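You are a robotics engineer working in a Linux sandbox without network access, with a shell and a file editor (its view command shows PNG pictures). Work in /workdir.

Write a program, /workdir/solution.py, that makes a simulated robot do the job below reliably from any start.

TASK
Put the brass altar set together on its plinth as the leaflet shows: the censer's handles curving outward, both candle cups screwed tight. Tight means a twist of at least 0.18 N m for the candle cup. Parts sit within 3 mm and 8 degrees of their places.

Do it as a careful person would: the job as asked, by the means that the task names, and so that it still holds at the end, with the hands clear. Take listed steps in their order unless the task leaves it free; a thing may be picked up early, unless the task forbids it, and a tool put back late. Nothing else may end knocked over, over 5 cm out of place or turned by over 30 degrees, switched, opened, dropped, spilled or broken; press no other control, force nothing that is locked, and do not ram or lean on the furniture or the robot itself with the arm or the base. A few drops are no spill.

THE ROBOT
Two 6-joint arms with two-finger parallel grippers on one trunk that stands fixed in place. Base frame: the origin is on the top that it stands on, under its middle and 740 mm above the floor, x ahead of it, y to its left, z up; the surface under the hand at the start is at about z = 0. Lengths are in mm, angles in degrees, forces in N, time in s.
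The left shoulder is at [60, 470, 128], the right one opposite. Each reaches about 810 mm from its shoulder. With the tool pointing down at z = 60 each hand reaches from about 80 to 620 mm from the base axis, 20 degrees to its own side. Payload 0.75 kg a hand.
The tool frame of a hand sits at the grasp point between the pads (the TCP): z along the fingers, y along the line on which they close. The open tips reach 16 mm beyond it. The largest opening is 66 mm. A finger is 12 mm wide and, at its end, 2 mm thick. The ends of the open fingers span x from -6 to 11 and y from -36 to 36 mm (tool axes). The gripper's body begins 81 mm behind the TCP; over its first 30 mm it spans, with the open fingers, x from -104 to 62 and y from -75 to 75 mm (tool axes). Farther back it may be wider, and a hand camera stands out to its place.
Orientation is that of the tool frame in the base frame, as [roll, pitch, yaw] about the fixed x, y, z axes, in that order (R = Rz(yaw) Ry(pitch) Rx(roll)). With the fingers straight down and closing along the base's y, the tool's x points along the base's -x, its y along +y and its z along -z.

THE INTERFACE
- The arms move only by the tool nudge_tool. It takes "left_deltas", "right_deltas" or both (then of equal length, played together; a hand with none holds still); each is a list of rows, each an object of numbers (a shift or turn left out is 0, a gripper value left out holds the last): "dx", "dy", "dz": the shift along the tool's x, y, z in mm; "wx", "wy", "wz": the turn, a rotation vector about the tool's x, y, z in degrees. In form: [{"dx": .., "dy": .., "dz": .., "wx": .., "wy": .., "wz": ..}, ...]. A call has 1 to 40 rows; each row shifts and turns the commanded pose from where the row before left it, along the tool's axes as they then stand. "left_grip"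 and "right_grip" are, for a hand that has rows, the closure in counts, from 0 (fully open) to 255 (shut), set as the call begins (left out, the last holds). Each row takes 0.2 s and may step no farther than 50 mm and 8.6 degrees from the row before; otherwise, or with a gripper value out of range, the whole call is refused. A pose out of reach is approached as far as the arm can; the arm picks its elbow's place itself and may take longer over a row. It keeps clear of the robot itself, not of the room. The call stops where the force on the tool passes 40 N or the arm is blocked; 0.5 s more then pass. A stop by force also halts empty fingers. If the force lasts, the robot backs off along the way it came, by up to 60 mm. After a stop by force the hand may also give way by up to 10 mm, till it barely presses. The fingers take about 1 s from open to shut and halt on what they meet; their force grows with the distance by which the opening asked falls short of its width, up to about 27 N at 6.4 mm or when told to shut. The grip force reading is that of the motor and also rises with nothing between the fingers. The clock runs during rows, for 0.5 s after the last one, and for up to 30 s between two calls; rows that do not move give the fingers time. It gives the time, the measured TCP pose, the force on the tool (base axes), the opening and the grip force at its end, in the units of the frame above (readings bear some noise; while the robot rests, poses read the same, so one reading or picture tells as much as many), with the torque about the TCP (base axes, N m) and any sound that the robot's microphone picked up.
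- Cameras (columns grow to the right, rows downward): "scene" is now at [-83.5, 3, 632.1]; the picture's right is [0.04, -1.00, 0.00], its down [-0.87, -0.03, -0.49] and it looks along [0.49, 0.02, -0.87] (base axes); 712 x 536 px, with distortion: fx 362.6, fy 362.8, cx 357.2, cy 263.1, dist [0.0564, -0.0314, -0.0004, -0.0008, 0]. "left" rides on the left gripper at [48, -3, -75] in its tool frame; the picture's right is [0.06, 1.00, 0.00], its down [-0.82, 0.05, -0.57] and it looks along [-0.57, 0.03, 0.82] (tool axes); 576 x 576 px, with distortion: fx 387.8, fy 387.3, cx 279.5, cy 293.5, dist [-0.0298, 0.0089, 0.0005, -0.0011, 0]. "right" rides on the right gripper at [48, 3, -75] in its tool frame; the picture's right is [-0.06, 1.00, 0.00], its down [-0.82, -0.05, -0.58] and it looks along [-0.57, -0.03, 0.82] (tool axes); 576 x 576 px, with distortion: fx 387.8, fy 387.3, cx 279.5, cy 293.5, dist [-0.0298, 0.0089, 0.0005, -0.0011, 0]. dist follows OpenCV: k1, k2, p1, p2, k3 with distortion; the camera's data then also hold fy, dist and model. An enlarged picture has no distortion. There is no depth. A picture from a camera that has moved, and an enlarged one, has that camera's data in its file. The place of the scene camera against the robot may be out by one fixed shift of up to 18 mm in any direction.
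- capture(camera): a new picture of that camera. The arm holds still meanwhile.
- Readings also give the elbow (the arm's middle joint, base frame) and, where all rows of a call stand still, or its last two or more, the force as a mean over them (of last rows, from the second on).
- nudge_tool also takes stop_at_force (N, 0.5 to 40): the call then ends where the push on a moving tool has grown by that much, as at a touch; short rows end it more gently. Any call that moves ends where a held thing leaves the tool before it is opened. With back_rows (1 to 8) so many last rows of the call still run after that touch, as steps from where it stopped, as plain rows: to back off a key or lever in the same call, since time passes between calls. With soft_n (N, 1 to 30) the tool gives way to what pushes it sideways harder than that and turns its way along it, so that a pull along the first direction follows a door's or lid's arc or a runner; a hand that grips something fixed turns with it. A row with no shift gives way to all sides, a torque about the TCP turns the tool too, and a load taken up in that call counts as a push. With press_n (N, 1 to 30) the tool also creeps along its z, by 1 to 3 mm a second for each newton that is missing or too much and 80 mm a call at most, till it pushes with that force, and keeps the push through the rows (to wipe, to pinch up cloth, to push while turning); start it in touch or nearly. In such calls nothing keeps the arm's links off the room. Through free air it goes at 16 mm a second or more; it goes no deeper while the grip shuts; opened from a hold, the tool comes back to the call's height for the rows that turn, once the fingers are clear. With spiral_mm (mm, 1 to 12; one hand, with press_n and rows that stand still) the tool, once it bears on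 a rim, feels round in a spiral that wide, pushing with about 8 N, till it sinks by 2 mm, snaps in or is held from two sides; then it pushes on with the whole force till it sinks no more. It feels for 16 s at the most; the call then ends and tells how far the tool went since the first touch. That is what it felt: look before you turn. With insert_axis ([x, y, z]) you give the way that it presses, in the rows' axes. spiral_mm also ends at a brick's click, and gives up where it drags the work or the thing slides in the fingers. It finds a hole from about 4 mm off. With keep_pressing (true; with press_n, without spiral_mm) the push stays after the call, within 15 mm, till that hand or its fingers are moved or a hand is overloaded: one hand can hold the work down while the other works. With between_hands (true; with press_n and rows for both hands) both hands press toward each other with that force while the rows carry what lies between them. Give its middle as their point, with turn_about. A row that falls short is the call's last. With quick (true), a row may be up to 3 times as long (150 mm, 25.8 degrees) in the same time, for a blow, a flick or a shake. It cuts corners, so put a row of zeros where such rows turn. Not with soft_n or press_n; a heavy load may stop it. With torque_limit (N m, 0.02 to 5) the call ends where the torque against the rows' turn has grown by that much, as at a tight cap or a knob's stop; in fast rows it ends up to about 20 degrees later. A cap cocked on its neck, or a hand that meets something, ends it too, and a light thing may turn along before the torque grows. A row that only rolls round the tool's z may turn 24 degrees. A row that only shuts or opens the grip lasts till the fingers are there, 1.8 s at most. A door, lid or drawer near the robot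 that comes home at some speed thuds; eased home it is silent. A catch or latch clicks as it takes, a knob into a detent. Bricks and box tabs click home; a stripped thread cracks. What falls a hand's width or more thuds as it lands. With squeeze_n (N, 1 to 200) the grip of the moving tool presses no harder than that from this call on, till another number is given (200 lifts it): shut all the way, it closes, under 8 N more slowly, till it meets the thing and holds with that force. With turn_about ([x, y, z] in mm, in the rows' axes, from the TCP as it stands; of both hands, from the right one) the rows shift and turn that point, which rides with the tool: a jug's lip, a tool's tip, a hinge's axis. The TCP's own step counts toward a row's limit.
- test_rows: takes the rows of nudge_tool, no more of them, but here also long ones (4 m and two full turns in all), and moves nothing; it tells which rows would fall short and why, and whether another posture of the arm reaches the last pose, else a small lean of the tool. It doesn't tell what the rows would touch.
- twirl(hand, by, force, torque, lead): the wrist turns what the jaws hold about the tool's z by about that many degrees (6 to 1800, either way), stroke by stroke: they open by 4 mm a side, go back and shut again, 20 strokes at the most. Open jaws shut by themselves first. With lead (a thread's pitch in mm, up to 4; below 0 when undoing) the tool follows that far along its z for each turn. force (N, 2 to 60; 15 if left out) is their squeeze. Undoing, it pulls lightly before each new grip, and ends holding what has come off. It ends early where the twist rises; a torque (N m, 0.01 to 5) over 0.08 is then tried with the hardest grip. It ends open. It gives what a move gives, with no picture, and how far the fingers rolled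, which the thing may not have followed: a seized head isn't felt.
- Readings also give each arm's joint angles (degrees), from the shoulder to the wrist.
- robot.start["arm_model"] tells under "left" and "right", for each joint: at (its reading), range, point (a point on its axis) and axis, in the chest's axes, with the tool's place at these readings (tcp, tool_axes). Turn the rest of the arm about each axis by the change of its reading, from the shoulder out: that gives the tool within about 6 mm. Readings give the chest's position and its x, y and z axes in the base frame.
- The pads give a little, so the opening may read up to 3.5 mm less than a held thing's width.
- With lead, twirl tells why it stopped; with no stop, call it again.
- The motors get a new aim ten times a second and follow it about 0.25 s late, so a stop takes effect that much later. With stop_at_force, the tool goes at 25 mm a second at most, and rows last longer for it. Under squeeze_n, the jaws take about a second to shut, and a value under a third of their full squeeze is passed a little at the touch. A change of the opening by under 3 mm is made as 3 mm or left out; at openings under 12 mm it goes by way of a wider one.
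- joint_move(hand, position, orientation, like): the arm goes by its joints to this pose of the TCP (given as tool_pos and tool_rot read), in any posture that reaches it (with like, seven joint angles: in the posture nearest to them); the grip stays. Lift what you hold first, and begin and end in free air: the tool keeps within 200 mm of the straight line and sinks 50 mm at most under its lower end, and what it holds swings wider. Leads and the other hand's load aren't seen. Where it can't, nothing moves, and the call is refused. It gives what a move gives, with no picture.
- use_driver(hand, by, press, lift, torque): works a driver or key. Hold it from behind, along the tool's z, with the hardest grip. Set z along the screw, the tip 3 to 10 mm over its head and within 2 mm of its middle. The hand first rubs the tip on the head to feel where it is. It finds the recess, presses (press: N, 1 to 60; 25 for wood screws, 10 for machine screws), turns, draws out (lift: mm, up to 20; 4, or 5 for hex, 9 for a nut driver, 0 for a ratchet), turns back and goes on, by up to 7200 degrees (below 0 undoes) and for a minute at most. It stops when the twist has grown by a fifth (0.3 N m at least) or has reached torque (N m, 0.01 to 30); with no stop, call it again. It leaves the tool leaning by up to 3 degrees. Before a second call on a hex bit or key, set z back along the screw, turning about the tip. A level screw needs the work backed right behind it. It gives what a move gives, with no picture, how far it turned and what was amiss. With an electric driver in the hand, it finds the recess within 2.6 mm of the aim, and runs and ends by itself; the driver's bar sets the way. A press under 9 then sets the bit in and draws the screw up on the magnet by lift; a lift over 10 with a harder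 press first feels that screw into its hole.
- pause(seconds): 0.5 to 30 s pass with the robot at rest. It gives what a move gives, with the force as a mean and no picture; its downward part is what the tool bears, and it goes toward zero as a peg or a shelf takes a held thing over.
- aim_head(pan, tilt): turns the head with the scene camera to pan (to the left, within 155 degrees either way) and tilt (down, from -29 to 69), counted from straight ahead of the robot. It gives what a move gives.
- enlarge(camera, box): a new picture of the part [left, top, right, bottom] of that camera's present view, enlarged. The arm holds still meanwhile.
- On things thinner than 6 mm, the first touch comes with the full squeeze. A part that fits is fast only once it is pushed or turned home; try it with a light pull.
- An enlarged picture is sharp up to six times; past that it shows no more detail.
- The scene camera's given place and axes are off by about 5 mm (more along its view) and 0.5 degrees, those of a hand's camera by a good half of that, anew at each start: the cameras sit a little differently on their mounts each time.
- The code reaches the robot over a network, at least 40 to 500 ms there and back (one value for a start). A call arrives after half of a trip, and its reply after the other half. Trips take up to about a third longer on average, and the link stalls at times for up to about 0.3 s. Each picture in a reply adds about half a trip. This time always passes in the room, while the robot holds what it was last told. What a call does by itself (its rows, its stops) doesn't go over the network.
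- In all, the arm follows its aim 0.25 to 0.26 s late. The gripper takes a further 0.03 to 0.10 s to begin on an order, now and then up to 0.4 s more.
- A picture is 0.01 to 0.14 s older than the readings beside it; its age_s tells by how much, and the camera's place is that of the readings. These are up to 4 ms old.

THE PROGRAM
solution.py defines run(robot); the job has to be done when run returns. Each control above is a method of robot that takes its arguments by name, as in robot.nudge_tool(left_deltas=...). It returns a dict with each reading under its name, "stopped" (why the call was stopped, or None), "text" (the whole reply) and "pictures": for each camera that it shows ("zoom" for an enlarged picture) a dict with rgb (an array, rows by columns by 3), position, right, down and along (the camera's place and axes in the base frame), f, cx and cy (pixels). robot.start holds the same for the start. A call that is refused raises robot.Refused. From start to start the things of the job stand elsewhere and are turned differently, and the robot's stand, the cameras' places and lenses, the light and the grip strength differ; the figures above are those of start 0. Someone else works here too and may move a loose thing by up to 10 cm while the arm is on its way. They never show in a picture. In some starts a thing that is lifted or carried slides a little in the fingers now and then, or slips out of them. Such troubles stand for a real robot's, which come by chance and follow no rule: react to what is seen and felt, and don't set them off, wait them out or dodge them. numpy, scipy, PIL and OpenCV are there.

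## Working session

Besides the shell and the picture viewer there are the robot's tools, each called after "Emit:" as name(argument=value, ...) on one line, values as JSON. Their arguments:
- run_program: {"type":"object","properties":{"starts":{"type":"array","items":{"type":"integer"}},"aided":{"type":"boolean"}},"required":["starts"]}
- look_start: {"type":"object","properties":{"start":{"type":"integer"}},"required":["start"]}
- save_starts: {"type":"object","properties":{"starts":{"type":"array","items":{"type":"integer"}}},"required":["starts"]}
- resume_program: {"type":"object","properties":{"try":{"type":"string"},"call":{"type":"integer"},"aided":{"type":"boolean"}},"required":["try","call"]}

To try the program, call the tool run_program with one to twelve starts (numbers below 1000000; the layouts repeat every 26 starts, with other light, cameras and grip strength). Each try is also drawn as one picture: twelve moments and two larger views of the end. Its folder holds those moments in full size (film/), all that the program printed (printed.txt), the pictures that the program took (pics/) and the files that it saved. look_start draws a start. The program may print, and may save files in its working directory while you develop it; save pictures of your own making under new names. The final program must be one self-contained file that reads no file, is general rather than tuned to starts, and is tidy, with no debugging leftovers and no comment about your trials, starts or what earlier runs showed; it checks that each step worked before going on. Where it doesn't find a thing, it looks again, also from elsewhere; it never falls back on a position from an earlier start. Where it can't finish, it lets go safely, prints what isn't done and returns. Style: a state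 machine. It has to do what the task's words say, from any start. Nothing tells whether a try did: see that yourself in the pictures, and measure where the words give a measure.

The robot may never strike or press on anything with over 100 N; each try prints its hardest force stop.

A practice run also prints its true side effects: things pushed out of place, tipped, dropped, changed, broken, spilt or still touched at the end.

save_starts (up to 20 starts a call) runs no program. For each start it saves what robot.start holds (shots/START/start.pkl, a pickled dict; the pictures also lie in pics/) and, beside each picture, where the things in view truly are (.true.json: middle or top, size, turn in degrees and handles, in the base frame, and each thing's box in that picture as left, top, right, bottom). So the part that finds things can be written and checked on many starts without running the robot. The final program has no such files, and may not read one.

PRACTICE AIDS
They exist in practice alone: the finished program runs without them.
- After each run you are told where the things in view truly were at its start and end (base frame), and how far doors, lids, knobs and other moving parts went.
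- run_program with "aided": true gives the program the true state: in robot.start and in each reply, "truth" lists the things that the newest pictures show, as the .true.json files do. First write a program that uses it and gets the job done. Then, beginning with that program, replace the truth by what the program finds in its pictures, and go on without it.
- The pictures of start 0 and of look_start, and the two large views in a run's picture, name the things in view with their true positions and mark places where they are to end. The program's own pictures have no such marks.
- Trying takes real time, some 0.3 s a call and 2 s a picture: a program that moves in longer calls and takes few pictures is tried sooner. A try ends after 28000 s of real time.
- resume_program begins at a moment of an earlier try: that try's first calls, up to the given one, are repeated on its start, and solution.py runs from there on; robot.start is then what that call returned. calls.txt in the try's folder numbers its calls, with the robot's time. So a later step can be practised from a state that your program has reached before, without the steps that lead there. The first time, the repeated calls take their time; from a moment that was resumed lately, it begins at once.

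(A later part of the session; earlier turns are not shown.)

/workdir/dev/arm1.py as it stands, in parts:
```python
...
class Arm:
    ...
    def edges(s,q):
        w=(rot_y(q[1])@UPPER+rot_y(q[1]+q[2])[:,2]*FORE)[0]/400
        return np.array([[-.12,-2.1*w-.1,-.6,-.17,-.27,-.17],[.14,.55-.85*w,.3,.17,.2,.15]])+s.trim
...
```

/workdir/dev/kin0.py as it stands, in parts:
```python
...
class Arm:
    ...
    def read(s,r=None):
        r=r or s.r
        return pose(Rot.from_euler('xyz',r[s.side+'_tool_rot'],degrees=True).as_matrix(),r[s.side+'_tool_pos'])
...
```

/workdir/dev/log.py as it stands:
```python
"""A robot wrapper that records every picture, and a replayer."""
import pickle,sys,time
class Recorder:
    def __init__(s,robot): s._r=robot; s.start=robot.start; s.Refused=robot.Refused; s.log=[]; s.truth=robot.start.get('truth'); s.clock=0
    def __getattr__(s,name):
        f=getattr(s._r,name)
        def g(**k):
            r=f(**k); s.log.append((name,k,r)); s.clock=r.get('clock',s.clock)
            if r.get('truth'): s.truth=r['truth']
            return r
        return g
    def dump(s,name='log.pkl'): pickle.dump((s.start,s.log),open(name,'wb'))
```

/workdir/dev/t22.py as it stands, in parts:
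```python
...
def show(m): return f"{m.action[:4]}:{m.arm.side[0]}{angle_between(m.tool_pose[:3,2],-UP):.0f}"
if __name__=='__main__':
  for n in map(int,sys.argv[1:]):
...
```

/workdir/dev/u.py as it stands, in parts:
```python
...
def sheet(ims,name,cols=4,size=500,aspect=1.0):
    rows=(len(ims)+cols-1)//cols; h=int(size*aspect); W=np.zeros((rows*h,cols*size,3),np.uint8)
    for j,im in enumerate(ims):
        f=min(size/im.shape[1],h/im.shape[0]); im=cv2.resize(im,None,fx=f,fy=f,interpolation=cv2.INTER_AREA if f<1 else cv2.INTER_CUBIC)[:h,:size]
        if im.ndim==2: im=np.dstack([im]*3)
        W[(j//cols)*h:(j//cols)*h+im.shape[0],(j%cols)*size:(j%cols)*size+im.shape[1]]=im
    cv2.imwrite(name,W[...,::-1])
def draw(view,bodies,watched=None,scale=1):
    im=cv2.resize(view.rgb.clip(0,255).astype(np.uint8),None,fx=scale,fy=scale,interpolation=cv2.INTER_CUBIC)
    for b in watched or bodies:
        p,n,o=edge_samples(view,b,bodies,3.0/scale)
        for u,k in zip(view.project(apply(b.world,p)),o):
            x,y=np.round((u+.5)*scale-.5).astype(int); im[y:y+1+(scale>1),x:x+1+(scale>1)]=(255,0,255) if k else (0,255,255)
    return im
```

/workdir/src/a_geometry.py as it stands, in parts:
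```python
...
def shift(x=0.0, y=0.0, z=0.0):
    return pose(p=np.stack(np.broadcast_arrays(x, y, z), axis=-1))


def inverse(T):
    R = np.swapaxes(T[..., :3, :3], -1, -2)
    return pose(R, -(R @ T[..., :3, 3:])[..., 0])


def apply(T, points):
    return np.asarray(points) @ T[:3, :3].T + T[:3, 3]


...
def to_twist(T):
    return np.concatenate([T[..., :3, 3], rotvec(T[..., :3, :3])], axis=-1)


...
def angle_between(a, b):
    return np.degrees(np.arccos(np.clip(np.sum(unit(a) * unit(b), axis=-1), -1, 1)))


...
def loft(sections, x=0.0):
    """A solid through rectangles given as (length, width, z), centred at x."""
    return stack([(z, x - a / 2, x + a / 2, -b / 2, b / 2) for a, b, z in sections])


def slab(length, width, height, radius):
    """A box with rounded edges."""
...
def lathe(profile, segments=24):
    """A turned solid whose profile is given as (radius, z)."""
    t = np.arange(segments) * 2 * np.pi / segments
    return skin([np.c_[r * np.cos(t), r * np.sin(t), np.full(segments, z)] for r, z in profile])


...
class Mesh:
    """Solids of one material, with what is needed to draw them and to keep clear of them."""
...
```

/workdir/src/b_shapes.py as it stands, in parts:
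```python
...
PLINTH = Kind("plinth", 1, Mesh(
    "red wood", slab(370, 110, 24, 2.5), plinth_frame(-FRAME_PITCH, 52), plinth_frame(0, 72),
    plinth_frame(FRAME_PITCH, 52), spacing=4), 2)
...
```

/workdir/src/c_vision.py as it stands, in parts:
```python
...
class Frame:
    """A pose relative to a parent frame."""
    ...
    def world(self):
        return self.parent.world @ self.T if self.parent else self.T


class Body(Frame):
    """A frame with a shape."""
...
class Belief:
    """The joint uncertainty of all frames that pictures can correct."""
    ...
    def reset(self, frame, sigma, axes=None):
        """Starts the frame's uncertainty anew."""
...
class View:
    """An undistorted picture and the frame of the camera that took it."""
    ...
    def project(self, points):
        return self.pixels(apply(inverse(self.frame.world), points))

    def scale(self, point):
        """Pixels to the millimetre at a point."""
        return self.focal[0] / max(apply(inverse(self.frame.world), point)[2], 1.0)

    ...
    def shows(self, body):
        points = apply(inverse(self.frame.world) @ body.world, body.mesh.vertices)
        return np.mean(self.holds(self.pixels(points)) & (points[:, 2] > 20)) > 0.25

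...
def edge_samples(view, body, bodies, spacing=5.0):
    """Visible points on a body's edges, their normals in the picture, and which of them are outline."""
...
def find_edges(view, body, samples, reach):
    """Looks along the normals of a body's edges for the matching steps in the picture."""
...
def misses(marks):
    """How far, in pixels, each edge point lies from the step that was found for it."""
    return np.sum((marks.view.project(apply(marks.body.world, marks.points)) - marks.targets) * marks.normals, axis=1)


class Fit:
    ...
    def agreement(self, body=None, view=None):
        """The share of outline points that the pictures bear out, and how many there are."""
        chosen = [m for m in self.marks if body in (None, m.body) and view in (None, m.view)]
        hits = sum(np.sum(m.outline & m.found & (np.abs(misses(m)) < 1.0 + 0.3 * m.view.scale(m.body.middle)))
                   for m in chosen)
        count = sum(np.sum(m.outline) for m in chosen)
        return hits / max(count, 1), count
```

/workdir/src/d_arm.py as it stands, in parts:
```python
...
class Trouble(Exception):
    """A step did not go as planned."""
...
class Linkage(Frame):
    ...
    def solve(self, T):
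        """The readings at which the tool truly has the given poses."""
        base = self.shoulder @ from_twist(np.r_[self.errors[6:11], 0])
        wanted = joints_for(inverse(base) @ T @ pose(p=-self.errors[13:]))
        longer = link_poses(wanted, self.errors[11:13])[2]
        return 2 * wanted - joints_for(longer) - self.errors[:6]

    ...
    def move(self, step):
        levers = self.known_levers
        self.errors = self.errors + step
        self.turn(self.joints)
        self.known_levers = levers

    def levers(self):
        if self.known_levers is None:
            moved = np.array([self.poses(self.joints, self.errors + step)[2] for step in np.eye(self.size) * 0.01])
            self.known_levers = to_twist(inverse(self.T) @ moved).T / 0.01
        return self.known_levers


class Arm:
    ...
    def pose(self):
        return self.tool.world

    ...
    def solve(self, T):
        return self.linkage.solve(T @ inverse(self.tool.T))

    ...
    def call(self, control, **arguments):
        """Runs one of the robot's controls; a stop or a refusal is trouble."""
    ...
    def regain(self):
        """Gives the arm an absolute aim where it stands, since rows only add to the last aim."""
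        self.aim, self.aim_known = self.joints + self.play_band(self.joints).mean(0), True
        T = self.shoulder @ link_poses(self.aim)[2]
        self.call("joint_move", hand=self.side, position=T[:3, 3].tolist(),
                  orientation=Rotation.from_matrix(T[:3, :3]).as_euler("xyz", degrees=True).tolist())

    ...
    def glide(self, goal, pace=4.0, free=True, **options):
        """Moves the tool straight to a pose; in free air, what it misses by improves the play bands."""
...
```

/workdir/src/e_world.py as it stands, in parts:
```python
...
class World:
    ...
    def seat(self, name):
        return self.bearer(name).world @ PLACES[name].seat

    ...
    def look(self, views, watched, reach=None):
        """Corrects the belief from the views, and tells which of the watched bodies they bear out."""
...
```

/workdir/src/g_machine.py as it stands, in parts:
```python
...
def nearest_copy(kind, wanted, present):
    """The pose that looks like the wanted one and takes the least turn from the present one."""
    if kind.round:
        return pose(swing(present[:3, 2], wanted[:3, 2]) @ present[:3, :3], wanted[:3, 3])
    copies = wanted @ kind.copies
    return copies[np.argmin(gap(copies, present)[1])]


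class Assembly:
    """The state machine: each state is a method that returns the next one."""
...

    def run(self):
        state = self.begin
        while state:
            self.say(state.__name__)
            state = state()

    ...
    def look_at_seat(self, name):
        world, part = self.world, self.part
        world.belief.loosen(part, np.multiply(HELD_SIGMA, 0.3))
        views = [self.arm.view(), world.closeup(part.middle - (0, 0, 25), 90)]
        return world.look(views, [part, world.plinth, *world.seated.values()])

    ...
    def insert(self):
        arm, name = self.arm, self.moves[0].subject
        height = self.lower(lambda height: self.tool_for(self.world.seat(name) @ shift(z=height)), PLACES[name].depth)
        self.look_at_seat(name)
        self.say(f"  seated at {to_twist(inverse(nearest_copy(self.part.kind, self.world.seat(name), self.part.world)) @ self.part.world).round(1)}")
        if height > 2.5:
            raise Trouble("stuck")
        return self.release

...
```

View /tmp/x.png

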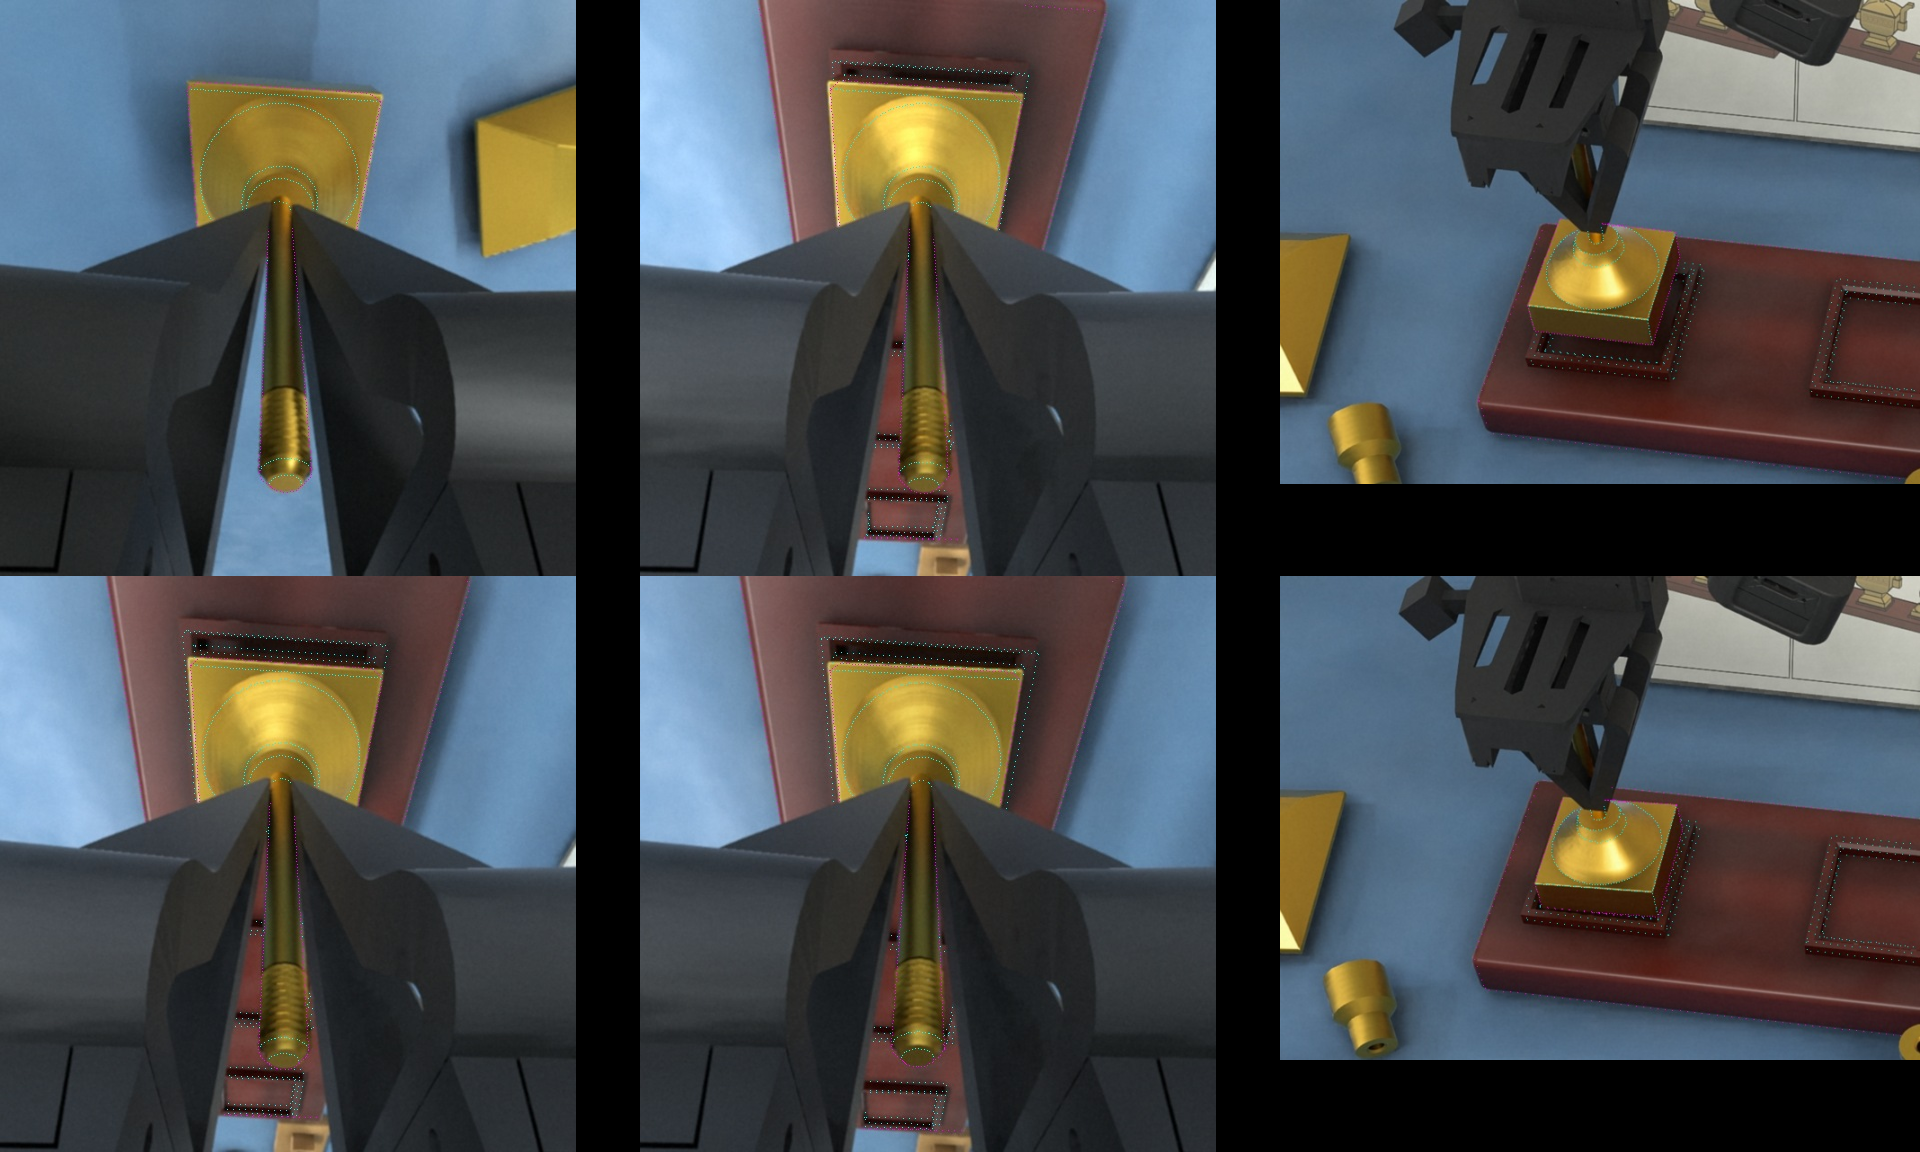

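```bash
cd /workdir; cat dev/ba.py | cut -c1-200; cat > /tmp/t.py <<'E'
import sys; sys.path.insert(0,'/workdir/dev')
from u import *
st,log=pickle.load(open('/workdir/runs/010_start0/log.pkl','rb'))
P=[(i,p) for i,(n,k,r) in enumerate(log) for p in r.get('pictures',{}).values()]
print([i for i,p in P])
a=P[-1][1]['rgb']; b=P[-4][1]['rgb']; c=P[-5][1]['rgb']
g=lambda im:(255*(im/255.)**.6).astype(np.uint8)
sheet([g(a[150:420,190:530]),g(a[200:470,420:712]),g(b[0:250,130:460])],'/tmp/x.png',3,660,.8)
E
python /tmp/t.py
```

```text
from shapes0 import *
import pickle,json,time,copy
def finger_mask(pics):
    med=np.median([p['rgb'] for p in pics],axis=0).astype(np.uint8)
    m=(med.max(2)<95).astype(np.uint8)
    return cv2.dilate(m,np.ones((13,13),np.uint8))
def drop(m,keep): return m._replace(**{k:getattr(m,k)[keep] for k in('edge','along','points','normals','targets','weights','outline','found')})
def fresh(m):
    a,b=m.body.mesh.vertices[m.edge.T]; return m._replace(points=a+(b-a)*m.along[:,None])
def unmasked(m):
    v=m.view
    if not hasattr(v,'fmask'): return m
    base=v.base
    u=np.round(base.pixels(v.rays(m.targets))).astype(int).clip(0,575)
    return drop(m,v.fmask[u[:,1],u[:,0]]==0)
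def shape_step(marks,free,bodies,Pp,names,tol,fixed=(),sig=3.0,P0=None):
    keys=[(n,k) for n in names for k in Pp[n][1] if (n,k) not in fixed]
    dV={}
    for n,k in keys:
        f,p=Pp[n]; q=dict(p); q[k]+=0.01
        dV[n,k]=(f(q).vertices-f(p).vertices)/0.01
    N=6*len(free); H=np.zeros((N+len(keys),)*2); g=np.zeros(N+len(keys))
    for k,fr in enumerate(free):
        b=slice(6*k,6*k+6); H[b,b]=fr.information; g[b]=fr.information@to_twist(inverse(fr.prior)@fr.T)
    for j,(n,k) in enumerate(keys):
        H[N+j,N+j]=1/sig**2; g[N+j]=(Pp[n][1][k]-P0[n][1][k])/sig**2
    for m in marks:
        if not len(m.edge): continue
        m=fresh(m); miss=misses(m); J=np.zeros((len(miss),N+len(keys))); J[:,:N]=derivatives(m,free)
        Jb=derivatives(m,[m.body])[:,:3]; e=m.edge
        for j,(n,k) in enumerate(keys):
            if n==m.body.name:
                d=dV[n,k]; J[:,N+j]=np.sum(Jb*(d[e[:,0]]*(1-m.along[:,None])+d[e[:,1]]*m.along[:,None]),1)
        w=m.weights/(1+(miss/tol)**2)**2/max(tol,1)**2
        c=np.flatnonzero(np.abs(J).sum(0)); Jc=J[:,c]
        H[np.ix_(c,c)]+=Jc.T@(Jc*w[:,None]); g[c]+=Jc.T@(miss*w)
    s=-np.linalg.solve(H,g); C=np.sqrt(np.diag(np.linalg.inv(H)))
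    for k,fr in enumerate(free): fr.T=fr.T@from_twist(s[6*k:6*k+6])
    for j,(n,k) in enumerate(keys): Pp[n][1][k]+=s[N+j]
    M={n:Pp[n][0](Pp[n][1]) for n in names}
    for b in bodies:
        if b.name in M: b.mesh=M[b.name]
    return {k:C[N+j] for j,k in enumerate(keys)}
def scene_bodies(truth,M):
    B=[]
    for o in truth:
        if o['name'] not in M: continue
        m=M[o['name']];T=truth_pose(o,m); sg=[.4,.4,.02,.02,.02,.4]
        if o['name']=='candle cup':
            R=rot_z(o['yaw']+o.get('dy',0))@rot_y(o['tilt']); T=pose(R,np.array(o['centre'])-R@m.middle); sg=[1,1,1,20,20,1]
        if o['name']=='censer handle':
            R=rot_z(o['yaw'])@rot_x(o.get('side',90)); T=pose(R,np.array(o['centre'])-R@m.middle); sg=[1,.2,1,.2,1,.2]
        b=Body(m,T,sigma=sg); b.name=o['name']; B.append(b)
    return B
[5, 6, 7, 8, 9, 10, 11, 12, 13, 14, 15, 16, 17, 18, 19, 20, 22, 24, 26, 28, 30, 33, 35, 37, 39, 41, 45, 52, 55, 56, 60, 61, 69, 70]
```

View /tmp/x.png

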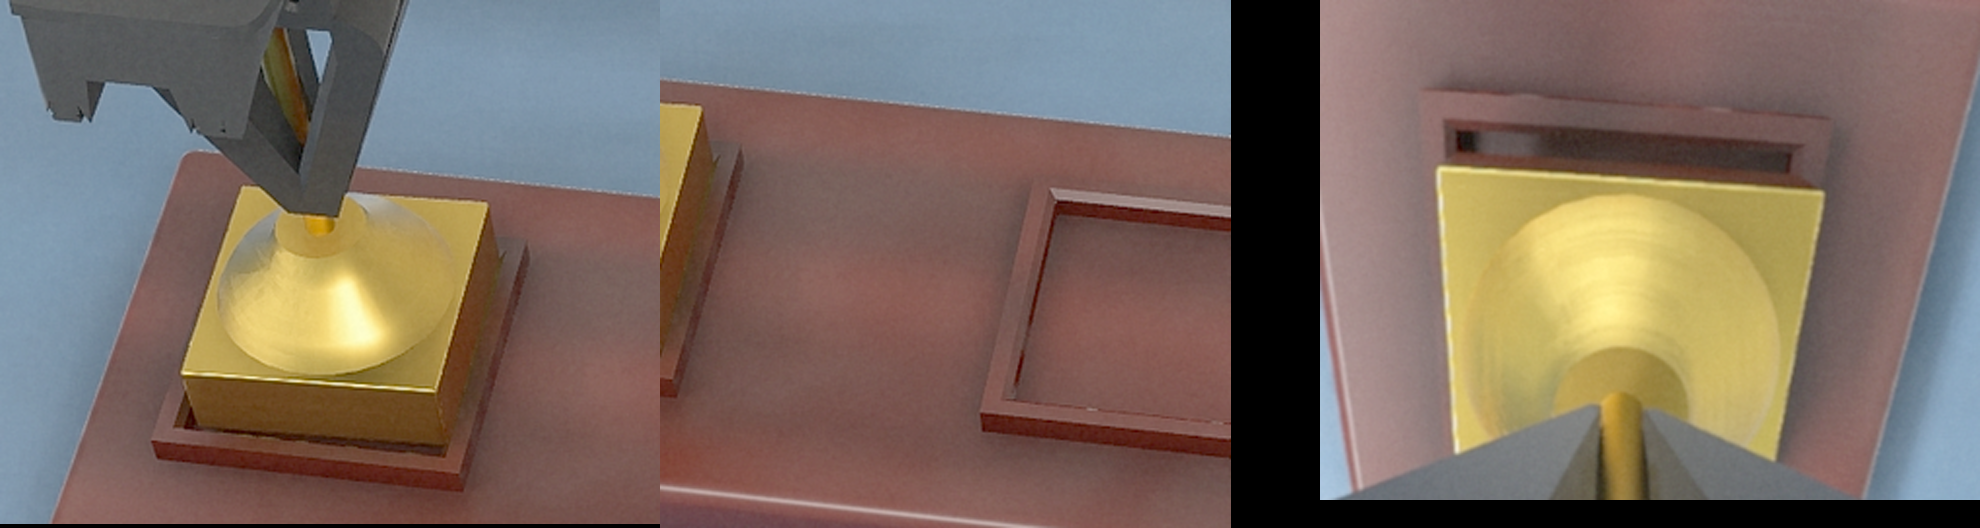

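```bash
cd /workdir; df -h /workdir /tmp | tail -2; cat > dev/dbg.py <<'E'
"""Runs the machine with a record of each look (overlay pictures in dbg/), snapshots and resumption."""
from u import *
import os,traceback,glob
import g_machine as G
from g_machine import *
from log import Recorder
def short(k): return k.name.split()[-1]
KINDS=PARTS+[PLINTH,BLOCK,LEAFLET]
SHARED={**{'k'+k.name:k for k in KINDS},**{'m'+k.name:k.mesh for k in KINDS},'hand':HAND,'base':ARM_BASE,'up':UPPER_LINK,'fore':FORE_LINK,'pole':CAMERA_POLE,'polem':CAMERA_POLE.mesh,
  **{'f%d'%i:m for i,m in enumerate(FINGER_ENDS+FINGER_ROOTS)}}
IDS={id(v):k for k,v in SHARED.items()}
class P(pickle.Pickler):
    def persistent_id(s,o):
        if isinstance(o,Recorder): return 'robot'
        if isinstance(o,(Fit,View)) or type(o).__name__ in('function','method'): return 'none'
        if isinstance(o,np.ndarray) and o.ndim==3 and o.shape[0]>400 and o.dtype==np.uint8: return 'img%d,%d'%o.shape[:2]
        return IDS.get(id(o))
class U(pickle.Unpickler):
    robot=None
    def persistent_load(s,k):
        if k.startswith('img'): return np.zeros(tuple(map(int,k[3:].split(',')))+(3,),np.uint8)
        return s.robot if k=='robot' else None if k=='none' else SHARED[k]
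def load(path,robot=None):
    u=U(open(path,'rb')); u.robot=robot; A,state=u.load()
    for o,k in((A,'say'),(A.world,'look')): vars(o).pop(k,None)
    return A,state
def name(b): return short(b.kind) if hasattr(b,'kind') else 'finger'
def instrument(robot,limit=None,snap=None):
    for d in('dbg','snap','see'): os.makedirs(d,exist_ok=True)
    robot=Recorder(robot); base=0; state=None
    if snap:
        A,state=load(snap,robot); base=int(os.path.basename(snap)[:4])
    else: A=Assembly(robot)
    w=A.world; count=[0]; t0=time.time(); look=w.look
    def logged(views,watched,*a,**k):
        t=time.time(); ok=look(views,watched,*a,**k); count[0]+=1; f=getattr(w,'fit',None)
        txt=' '.join(f"{name(b)}:"+'/'.join('%d'%(100*f.agreement(b,v)[0]) if f.agreement(b,v)[1] else '-' for v in views) for b in ok)
        bad=[name(b) for b in watched if b not in ok and any(v.shows(b) for v in views)]
        print(f"   look {count[0]} s{f.surprise if f else 0:.1f} {txt}",('NOT '+' '.join(bad)) if bad else '')
        for i,v in enumerate(views):
            cv2.imwrite(f'dbg/{count[0]:03d}_{i}.jpg',draw(v,w.bodies,[b for b in watched if v.shows(b)])[...,::-1],[1,93])
            C=inverse(v.frame.world)
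            pickle.dump((cv2.imencode('.png',v.rgb.clip(0,255).round().astype(np.uint8))[1],v.focal,v.centre,v.frame.world,[(IDS[id(b.mesh)],C@b.world,b in ok) for b in w.bodies]),open(f'see/{count[0]:03d}_{i}.pkl','wb'))
        return ok
    w.look=logged
    def say(t):
        if not hasattr(A,t): print(t); return
        extra=''
        if t in('reach','align','set_down','hand_over') and A.moves:
            extra=' '.join(f"{m.action[:4]}:{m.arm.side[0]}{angle_between(m.tool_pose[:3,2],-UP):.0f}" for m in A.moves)+' '+str(A.moves[-1].subject)
        n=base+len(robot.log)
        print(f"[{n} {robot.clock:.0f}s {time.time()-t0:.0f}r] {t} {extra}",flush=True)
        P(open(f'snap/{n:04d}_{t}.pkl','wb')).dump((A,t))
        for e in robot.log[:-3]: e[2].pop('pictures',None)
        if limit and t=='choose' and len(w.seated)>=limit: raise SystemExit
    A.say=say
    return A,robot,state
def run(robot,limit=None,snap=None,hook=None,quiet=False):
    if quiet: out=sys.stdout; sys.stdout=open('trace.txt','w')
    A,robot,state=instrument(robot,limit,glob.glob('/workdir/runs/'+snap)[0] if snap else None)
    try:
        if hook: state=hook(A) or state
        A.run(getattr(A,state)) if state else A.run()
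    except SystemExit: pass
    except Exception: traceback.print_exc(file=sys.stdout,limit=-4)
    pickle.dump([(n,k,{x:y for x,y in r.items() if x!='pictures'}) for n,k,r in robot.log],open('log.pkl','wb'))
    if quiet:
        sys.stdout.close(); sys.stdout=out
        for l in open('trace.txt').readlines()[-quiet:]: print(l.rstrip()[:160])
E
python - <<'E'
s=open('/workdir/src/g_machine.py').read()
s=s.replace('''    def run(self):
        state = self.begin
''','''    def run(self, state=None):
        state = state or self.begin
''')
s=s.replace('''        if height > 2.5:
            raise Trouble("stuck")
''','''        if height > 1.5:
            try:
                z0 = arm.pose
                arm.glide(shift(z=1.0) @ arm.pose, free=False)
                arm.call("nudge_tool", **{arm.side + "_deltas": [{"dx": 0.0}] * 2}, press_n=8, spiral_mm=3, insert_axis=(-arm.pose[2, :3]).tolist())
                self.say("  spiral " + arm.reply["text"][:400].replace("\\n", " ") + str((arm.pose - z0)[:3, 3]))
                arm.regain()
            except Trouble as t:
                self.say(str(t))
                arm.regain()
            self.look_at_seat(name)
            self.say(f"  seated at {to_twist(inverse(nearest_copy(self.part.kind, self.world.seat(name), self.part.world)) @ self.part.world).round(1)}")
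''')
open('/workdir/src/g_machine.py','w').write(s)
E
cat > solution.py <<'E'
import sys; sys.path.insert(0,'/workdir/dev')
import dbg
def run(robot): dbg.run(robot,5,quiet=3)
E
```

```text
/dev/vda        252G  2.1G   80G   3% /
/dev/vda        252G  2.1G   80G   3% /
```

Emit:
run_program(starts=[0])

```text
start 0: the program ran to its end; ended at 433 s after 213 calls; force stops 0; side effects: none; picture: runs/011_start0/film.png
truly, at the start (base frame, mm): altar plinth middle [420.0, 100.0, 15.0], turned -90.0 degrees; censer stand middle [151.0, 304.0, 19.0], turned 72.0 degrees; censer bowl middle [212.0, 77.0, 36.0], turned 46.0 degrees; censer lid middle [416.0, 400.0, 31.0], turned -174.0 degrees; censer handle middle [522.0, -101.0, 6.0], turned 143.0 degrees; candlestick foot middle [538.0, 372.0, 55.0], turned -16.0 degrees; candlestick stem middle [325.0, 80.0, 28.0], turned 75.0 degrees; drip dish middle [69.0, 273.0, 8.0], turned -179.0 degrees; censer handle middle [112.0, -69.0, 6.0], turned 169.0 degrees; candlestick foot middle [265.0, -203.0, 55.0], turned 44.0 degrees; candlestick stem middle [273.0, -77.0, 28.0], turned 18.0 degrees; drip dish middle [257.0, -318.0, 8.0], turned -73.0 degrees; candle cup middle [340.0, 326.0, 13.0], turned -150.0 degrees; candle cup middle [389.0, -239.0, 13.0], turned -123.0 degrees; handle block middle [465.0, -180.0, 12.0], turned -90.0 degrees; altar set leaflet middle [659.0, 61.0, 133.0], turned -90.0 degrees
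truly, at the end (base frame, mm): altar plinth middle [420.0, 100.0, 15.0], turned -90.0 degrees; censer stand middle [421.0, 92.0, 46.0], turned 90.0 degrees; censer bowl middle [421.0, 96.0, 89.0], turned -91.0 degrees; censer lid middle [422.0, 101.0, 148.0], turned -91.0 degrees; censer handle middle [522.0, -101.0, 6.0], turned 143.0 degrees; candlestick foot middle [430.0, 228.0, 85.0], turned -8.0 degrees; candlestick stem middle [325.0, 80.0, 28.0], turned 75.0 degrees; drip dish middle [69.0, 273.0, 8.0], turned -179.0 degrees; censer handle middle [112.0, -69.0, 6.0], turned 169.0 degrees; candlestick foot middle [420.0, -35.0, 79.0], turned -90.0 degrees; candlestick stem middle [273.0, -77.0, 28.0], turned 18.0 degrees; drip dish middle [257.0, -318.0, 8.0], turned -73.0 degrees; candle cup middle [340.0, 326.0, 13.0], turned -150.0 degrees; candle cup middle [389.0, -239.0, 13.0], turned -123.0 degrees; altar set leaflet middle [659.0, 61.0, 133.0], turned -90.0 degrees; handle block middle [465.0, -180.0, 12.0], turned -90.0 degrees
   look 43 s3.7 lid:100/82 plinth:69/- foot:100/97 foot:84/100 NOT stand bowl
  released at [-1.6 -1.2  3.   0.2 -0.  -0.8]
[213 432s 353r] choose
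```

```bash
cd /workdir; sed -n '14,200p' runs/011_start0/trace.txt | cut -c1-330 | grep -v "decide\|choose\|grasp "
```

```text
[43 81s 57r] reach take:l0 seat:l1 second foot
   look 11 s2.2 foot:100 
   look 12 s3.6 foot:91 
[52 99s 68r] align seat:l1 second foot
   look 13 s3.5 foot:87/99 plinth:-/75 
   look 14 s3.5 foot:84/98 plinth:100/75 
[65 119s 85r] insert 
  height 7.8 side [ 0.9 -1.6] force [3.5, -3.0, 11.4]
  height 7.4 side [ 0.4 -1.6] force [4.4, -4.9, 14.9]
  height 7.4 side [ 0.4 -1.6] force [1.8, -3.2, 12.6]
   look 15 s3.9 foot:62/80 plinth:-/76 
  seated at [-1.4 -1.   8.5 -1.3 -1.3 -0.3]
  spiral clock: 145.6 left_tool_pos: [429.2, 225.9, 81.2] left_tool_rot: [-176.0, -3.3, -88.0] left_force: [-7.0, 5.2, 5.9] left_mean force: [0.47, 1.09, 8.59] left_torque: [-0.23, -0.23, 0.05] left_opening: 5.5 left_grasp_force: 26.8 left_joint angles: [33.3, 17.7, 0.0, 95.0, 0.5, 62.2, 125.1] left_elbow: [184.2, 389.0, 396.0] 
   look 16 s10.3 foot:62/93 plinth:66/71 
  seated at [ -4.  -10.3   6.5  -3.1  -0.4  -7. ]
[75 147s 113r] release 
   look 17 s14.1 foot:97/97 plinth:88/73 
  released at [-4.6 -9.   7.4 -2.1 -0.1 -7.9]
[79 153s 118r] reach take:r20 seat:r18 first foot
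   look 18 s3.3 foot:100 
   look 19 s0.4 foot:82 
[88 176s 130r] align seat:r18 first foot
   look 20 s2.5 foot:80/91 plinth:81/100 
   look 21 s1.5 foot:81/91 plinth:75/100 
[103 204s 153r] insert 
  height 5.1 side [-0.  -0.9] force [2.4, 4.8, 4.8]
  height 1.7 side [-0.3 -0.4] force [2.5, 3.9, 3.0]
  height 0.9 side [-0.7  0.1] force [2.9, 7.7, 9.7]
  height 0.8 side [-0.9  0.1] force [2.0, 6.6, 10.9]
  height 0.7 side [-1.1  0.1] force [1.5, 4.1, 9.8]
   look 22 s2.7 foot:78/100 plinth:84/90 
  seated at [ 0.3 -0.7  1.4  0.6 -0.5 -0.7]
[110 212s 161r] release 
   look 23 s2.8 foot:85/98 plinth:87/75 
  released at [ 0.6 -0.2  1.4  1.4 -1.9 -0.5]
[114 218s 167r] reach take:l0 seat:l2 stand
   look 24 s3.1 stand:76 
   look 25 s0.9 stand:96 
[124 246s 181r] align seat:l3 stand
   look 26 s4.6 stand:86/99 plinth:77/- foot:-/98 foot:95/93 
   look 27 s1.8 stand:91/94 plinth:78/- foot:-/96 foot:95/95 
[133 263s 196r] insert 
  height 5.6 side [-0.1  0.3] force [0.3, -1.3, 8.3]
  height 5.5 side [-0.1  0.3] force [0.7, -0.5, 10.7]
  height 5.5 side [-0.2  0.3] force [1.7, -1.4, 10.9]
   look 28 s1.8 stand:91/83 plinth:73/- foot:-/95 foot:90/93 
  seated at [-0.1  0.3  5.5 -0.3  0.7  0.4]
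the left arm was stopped: stopped in row 2 (left hand): it sank and bears again, or is held from two sides; the commanded pose is now the measured one
   look 29 s4.1 stand:99/97 foot:-/98 foot:91/77 NOT plinth
  seated at [-7.2  1.   5.1 -1.2  5.1  0. ]
[143 290s 226r] release 
   look 30 s8.8 stand:95/98 plinth:72/- foot:-/98 foot:95/93 
  released at [-7.3  0.5  3.8 -2.4  5.1  0. ]
[147 296s 230r] reach take:l0 seat:l5 bowl
   look 31 s2.5 bowl:100 
   look 32 s0.9 bowl:100 
[157 317s 243r] align seat:l5 bowl
   look 33 s2.3 bowl:95/79 foot:-/98 foot:100/96 stand:-/100 NOT plinth
   look 34 s1.2 bowl:95/83 foot:-/95 foot:100/95 stand:-/98 NOT plinth
[170 341s 264r] insert 
  height 7.5 side [-0.5  0.4] force [2.5, -0.8, 0.2]
  height 0.6 side [-0.4  0.7] force [0.2, 2.2, 3.0]
  height 0.5 side [-0.2  0.4] force [-2.8, 4.9, 8.2]
  height 0.5 side [-0.   0.3] force [-5.2, 6.5, 3.7]
   look 35 s1.1 bowl:97/81 foot:-/97 foot:100/96 stand:-/100 NOT plinth
  seated at [-0.1  0.   0.5  0.  -0.1 -0.2]
[176 347s 273r] release 
   look 36 s2.5 bowl:100/81 plinth:87/- foot:-/97 foot:88/96 stand:-/95 
  released at [-0.3  0.1  0.4 -0.4 -0.1 -0.2]
[180 353s 277r] reach take:l10 seat:l12 lid
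   look 37 s0.9 lid:100 
   look 38 s0.5 lid:93 
[189 374s 289r] align seat:l11 lid
   look 39 s2.0 lid:85/84 plinth:79/- foot:96/99 foot:91/- stand:-/100 bowl:86/79 
   look 40 s2.7 lid:89/92 plinth:75/- foot:-/98 foot:89/- stand:-/91 bowl:85/77 
[198 397s 307r] insert 
  height 4.5 side [0.8 0.2] force [-0.9, 1.7, 1.5]
  height 3.0 side [0.9 0. ] force [13.2, -13.3, 4.1]
  height 2.8 side [ 1.6 -0.5] force [3.2, -1.9, 13.5]
  height 2.6 side [ 1.4 -0.3] force [-4.9, 6.7, 4.4]
   look 41 s4.7 lid:95/92 plinth:66/- foot:-/96 foot:87/100 stand:-/95 bowl:80/64 
  seated at [-0.4 -1.2  3.1 -0.5 -1.   0.1]
  spiral clock: 424.9 left_tool_pos: [417.8, 94.6, 170.6] left_tool_rot: [170.0, -13.0, 6.5] left_force: [-3.7, 7.8, 8.0] left_mean force: [-0.48, 2.93, 10.99] left_torque: [0.16, 0.14, -0.04] left_opening: 18.1 left_grasp_force: 27.0 left_joint angles: [48.1, 21.6, 0.0, 72.8, -4.9, 70.0, -125.5] left_elbow: [170.0, 347.0, 384.9
   look 42 s10.1 lid:87/97 plinth:84/- foot:-/98 foot:87/100 NOT stand bowl
  seated at [-1.6 -2.4  2.5 -2.2 -1.2 -0.6]
[209 426s 347r] release 
   look 43 s3.7 lid:100/82 plinth:69/- foot:100/97 foot:84/100 NOT stand bowl
  released at [-1.6 -1.2  3.   0.2 -0.  -0.8]
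```

```bash
cd /workdir; cat > dev/ba2.py <<'E'
"""Fits shape parameters to recorded sightings, each with a free pose."""
from dbg import *
def frame(x,L,p): return loft([(L+p['o'],52+p['o'],p['H']),(L+p['o'],52+p['o'],p['T']),(L+p['c'],52+p['c'],p['T']),(L+p['i'],52+p['i'],p['T']-p['d']),(L+p['i'],52+p['i'],p['H']+.01)],x)
SH={
'plinth':(lambda p:Mesh('red wood',slab(p['L'],p['W'],p['H'],p['r']),frame(-p['P'],52,p),frame(0,p['M'],p),frame(p['P'],52,p)),dict(L=370,W=110,H=24,r=2.5,o=11.4,c=5,i=1,d=2,T=30,P=135,M=72),['P']),
'candlestick foot':(lambda p:Mesh('brass',loft([(p['w'],p['w'],0),(p['w'],p['w'],p['h'])]),lathe([(p['r0'],p['h']),(p['r1'],p['z1']),(p['r2'],p['z2']),(p['r3'],p['z3'])],32),lathe([(p['r'],p['z3']),(p['r'],p['z4']),(p['r4'],p['top'])],16)),
   dict(w=52,h=16,r0=24.1,r1=21.6,z1=20.6,r2=10.7,z2=28,r3=9.1,z3=33.5,r=2.95,z4=107.8,r4=1.75,top=109),['top']),
}
def sightings(key,pats,most=80,minpx=0):
    out=[]
    for f in sorted(sum([glob.glob(f'/workdir/runs/{p}*/see/*.pkl') for p in pats],[])):
        png,focal,centre,Tc,bodies=pickle.load(open(f,'rb'))
        for i,(k,T,ok) in enumerate(bodies):
            if k=='m'+key and ok and focal[0]/max(np.linalg.norm(T[:3,3]),1)>minpx: out.append((f,i))
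    out=out[::1+len(out)//most]; S=[]
    for f,i in out:
        png,focal,centre,Tc,bodies=pickle.load(open(f,'rb'))
        v=View.__new__(View); v.rgb=cv2.imdecode(png,1).astype(np.float32); v.focal,v.centre,v.frame=focal,centre,Frame(Tc); v.size=np.array(v.rgb.shape[1::-1]); v.name=f
        B=[Body(SHARED[k],Tc@T) for k,T,ok in bodies]
        if v.shows(B[i]): S.append((v,B[i],B,B[i].T))
    return S
def on_edges(mesh,pts):
    a,b=mesh.vertices[mesh.edges.T]; d=b-a
    t=np.clip(((pts[:,None]-a)*d).sum(2)/np.maximum((d*d).sum(1),1e-9),0,1); k=np.linalg.norm(pts[:,None]-a-t[...,None]*d,axis=2).argmin(1)
    return mesh.edges[k],t[np.arange(len(k)),k]
def ba(key,S,rounds=(4,4,3,3,2.5,2.5,2.5),sig=1.5,fixed=None,pose_sigma=(2,2,2,1,1,1),init=None):
    build,p,fx=SH[key]; p=dict(p); p.update(init or {}); p0=dict(p); keys=[k for k in p if k not in (fixed if fixed is not None else fx)]
    for reach in rounds:
        mesh=build(p); dV=np.array([(build({**p,k:p[k]+.01}).vertices-mesh.vertices)/.01 for k in keys])
        H=np.eye(len(keys))/sig**2; g=H@[p[k]-p0[k] for k in keys]; back=[]; hits=n=0; res=[]
        for v,b,B,T0 in S:
            b.mesh=mesh; m=find_edges(v,b,edge_samples(v,b,B,3.0),reach)
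            if not m: continue
            F=Fit.__new__(Fit); F.belief=Belief(); F.belief.reset(b,pose_sigma)
            J=F.levers(v,b,m.points,m.normals); e,t=on_edges(mesh,m.points)
            Js=np.einsum('knc,nc->nk',dV[:,e[:,0]]*(1-t)[:,None]+dV[:,e[:,1]]*t[:,None],J[:,:3])
            r=misses(m); w=m.weights/(1+(r/(reach*.5))**2)**2; res+=list(np.abs(r[m.found])/v.scale(b.middle))
            Pi=np.linalg.inv(F.belief.covariance); A=Pi+J.T@(J*w[:,None]); a=Pi@to_twist(inverse(T0)@b.T)+J.T@(w*r); C=J.T@(Js*w[:,None]); Ai=np.linalg.inv(A)
            H+=Js.T@(Js*w[:,None])-C.T@Ai@C; g+=Js.T@(w*r)-C.T@Ai@a; back.append((b,Ai,a,C))
        s=-np.linalg.solve(H,g)
        for b,Ai,a,C in back: b.move(-Ai@(a+C@s))
        for k,x in zip(keys,s): p[k]+=x
    sd=np.sqrt(np.diag(np.linalg.inv(H)))
    print(key,len(S),'median miss %.3f mm'%np.median(res),' '.join(f'{k}={p[k]:.2f}({e:.2f})' for k,e in zip(keys,sd)))
    mesh=build(p)
    for v,b,B,T0 in S: b.mesh=mesh
    return p
def crops(S,idx,scale=2,gamma=1):
    ims=[]
    for i in idx:
        v,b,B,_=S[i]; im=draw(v,B,[b],scale); u=(v.project(apply(b.world,b.mesh.vertices))*scale).astype(int); lo=np.maximum(u.min(0)-20,0); hi=u.max(0)+20
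        ims.append((255*(im[lo[1]:hi[1],lo[0]:hi[0]]/255.)**gamma).astype(np.uint8))
    return ims
if __name__=='__main__':
    for key in sys.argv[2:]:
        S=sightings(key,sys.argv[1].split(',')); ba(key,S)
        sheet(crops(S,np.linspace(0,len(S)-1,6).astype(int),gamma=.6),'/tmp/x.png',3,660,.8)
E
cd dev; python ba2.py 011 "candlestick foot" plinth
```

```text
candlestick foot 30 median miss 0.077 mm w=52.17(0.06) h=15.83(0.06) r0=23.97(0.06) r1=21.93(0.08) z1=20.88(0.11) r2=10.63(0.20) z2=27.01(0.29) r3=9.03(0.06) z3=33.35(0.11) r=2.89(0.02) z4=107.50(0.13) r4=2.00(0.06)
plinth 34 median miss 0.191 mm L=370.64(0.24) W=111.07(0.14) H=22.12(0.16) r=4.43(0.23) o=11.76(0.09) c=4.65(0.10) i=2.34(0.11) d=1.70(0.12) T=28.07(0.13) M=70.18(0.21)
```

View /tmp/x.png

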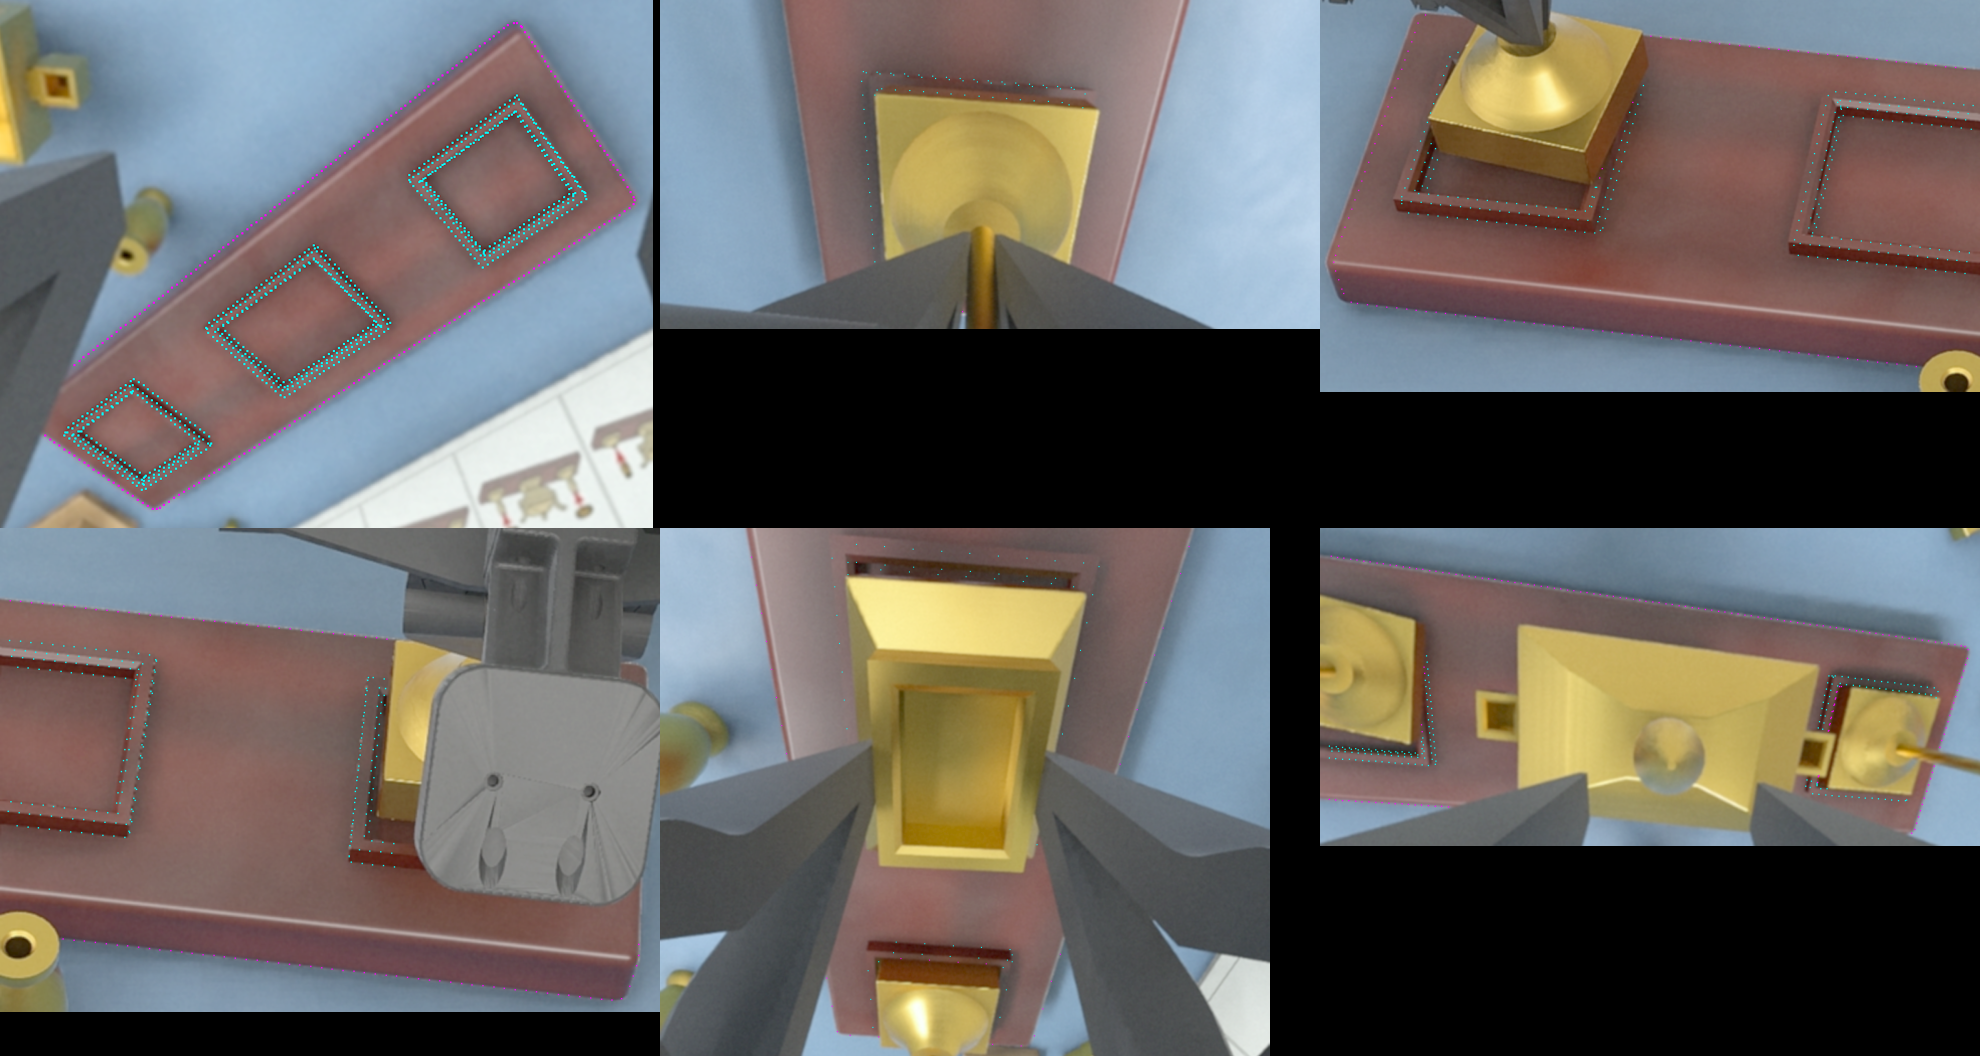

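```bash
cd /workdir/dev; cat > /tmp/t.py <<'E'
import sys; sys.path.insert(0,'/workdir/dev')
from u import *
d=pickle.load(open('/workdir/runs/005_start2/out.pkl','rb'))[0]
from collections import Counter
print(Counter((x[2]['name'] if isinstance(x[2],dict) else str(x[2])) for x in d))
P=[x for x in d if 'plinth' in str(x[2])]
print([(x[0],x[1],x[3]['f']) for x in P])
g=lambda im:(255*(im/255.)**.6).astype(np.uint8)
sheet([g(x[3]['rgb']) for x in P][:8],'/tmp/x.png',4,480,1)
E
python /tmp/t.py
```

```text
Counter({'censer stand': 8, 'censer lid': 8, 'candlestick foot': 8, 'drip dish': 8, 'altar plinth': 6, 'censer bowl': 6, 'candlestick stem': 6, 'candle cup': 6, 'censer handle': 6, 'handle block': 4})
[('mid', 'left', 387.8), ('midz', 'left', 389.0), ('lowa', 'left', 387.8), ('lowaz', 'left', 389.0), ('lowb', 'left', 387.8), ('lowbz', 'left', 388.9)]
```

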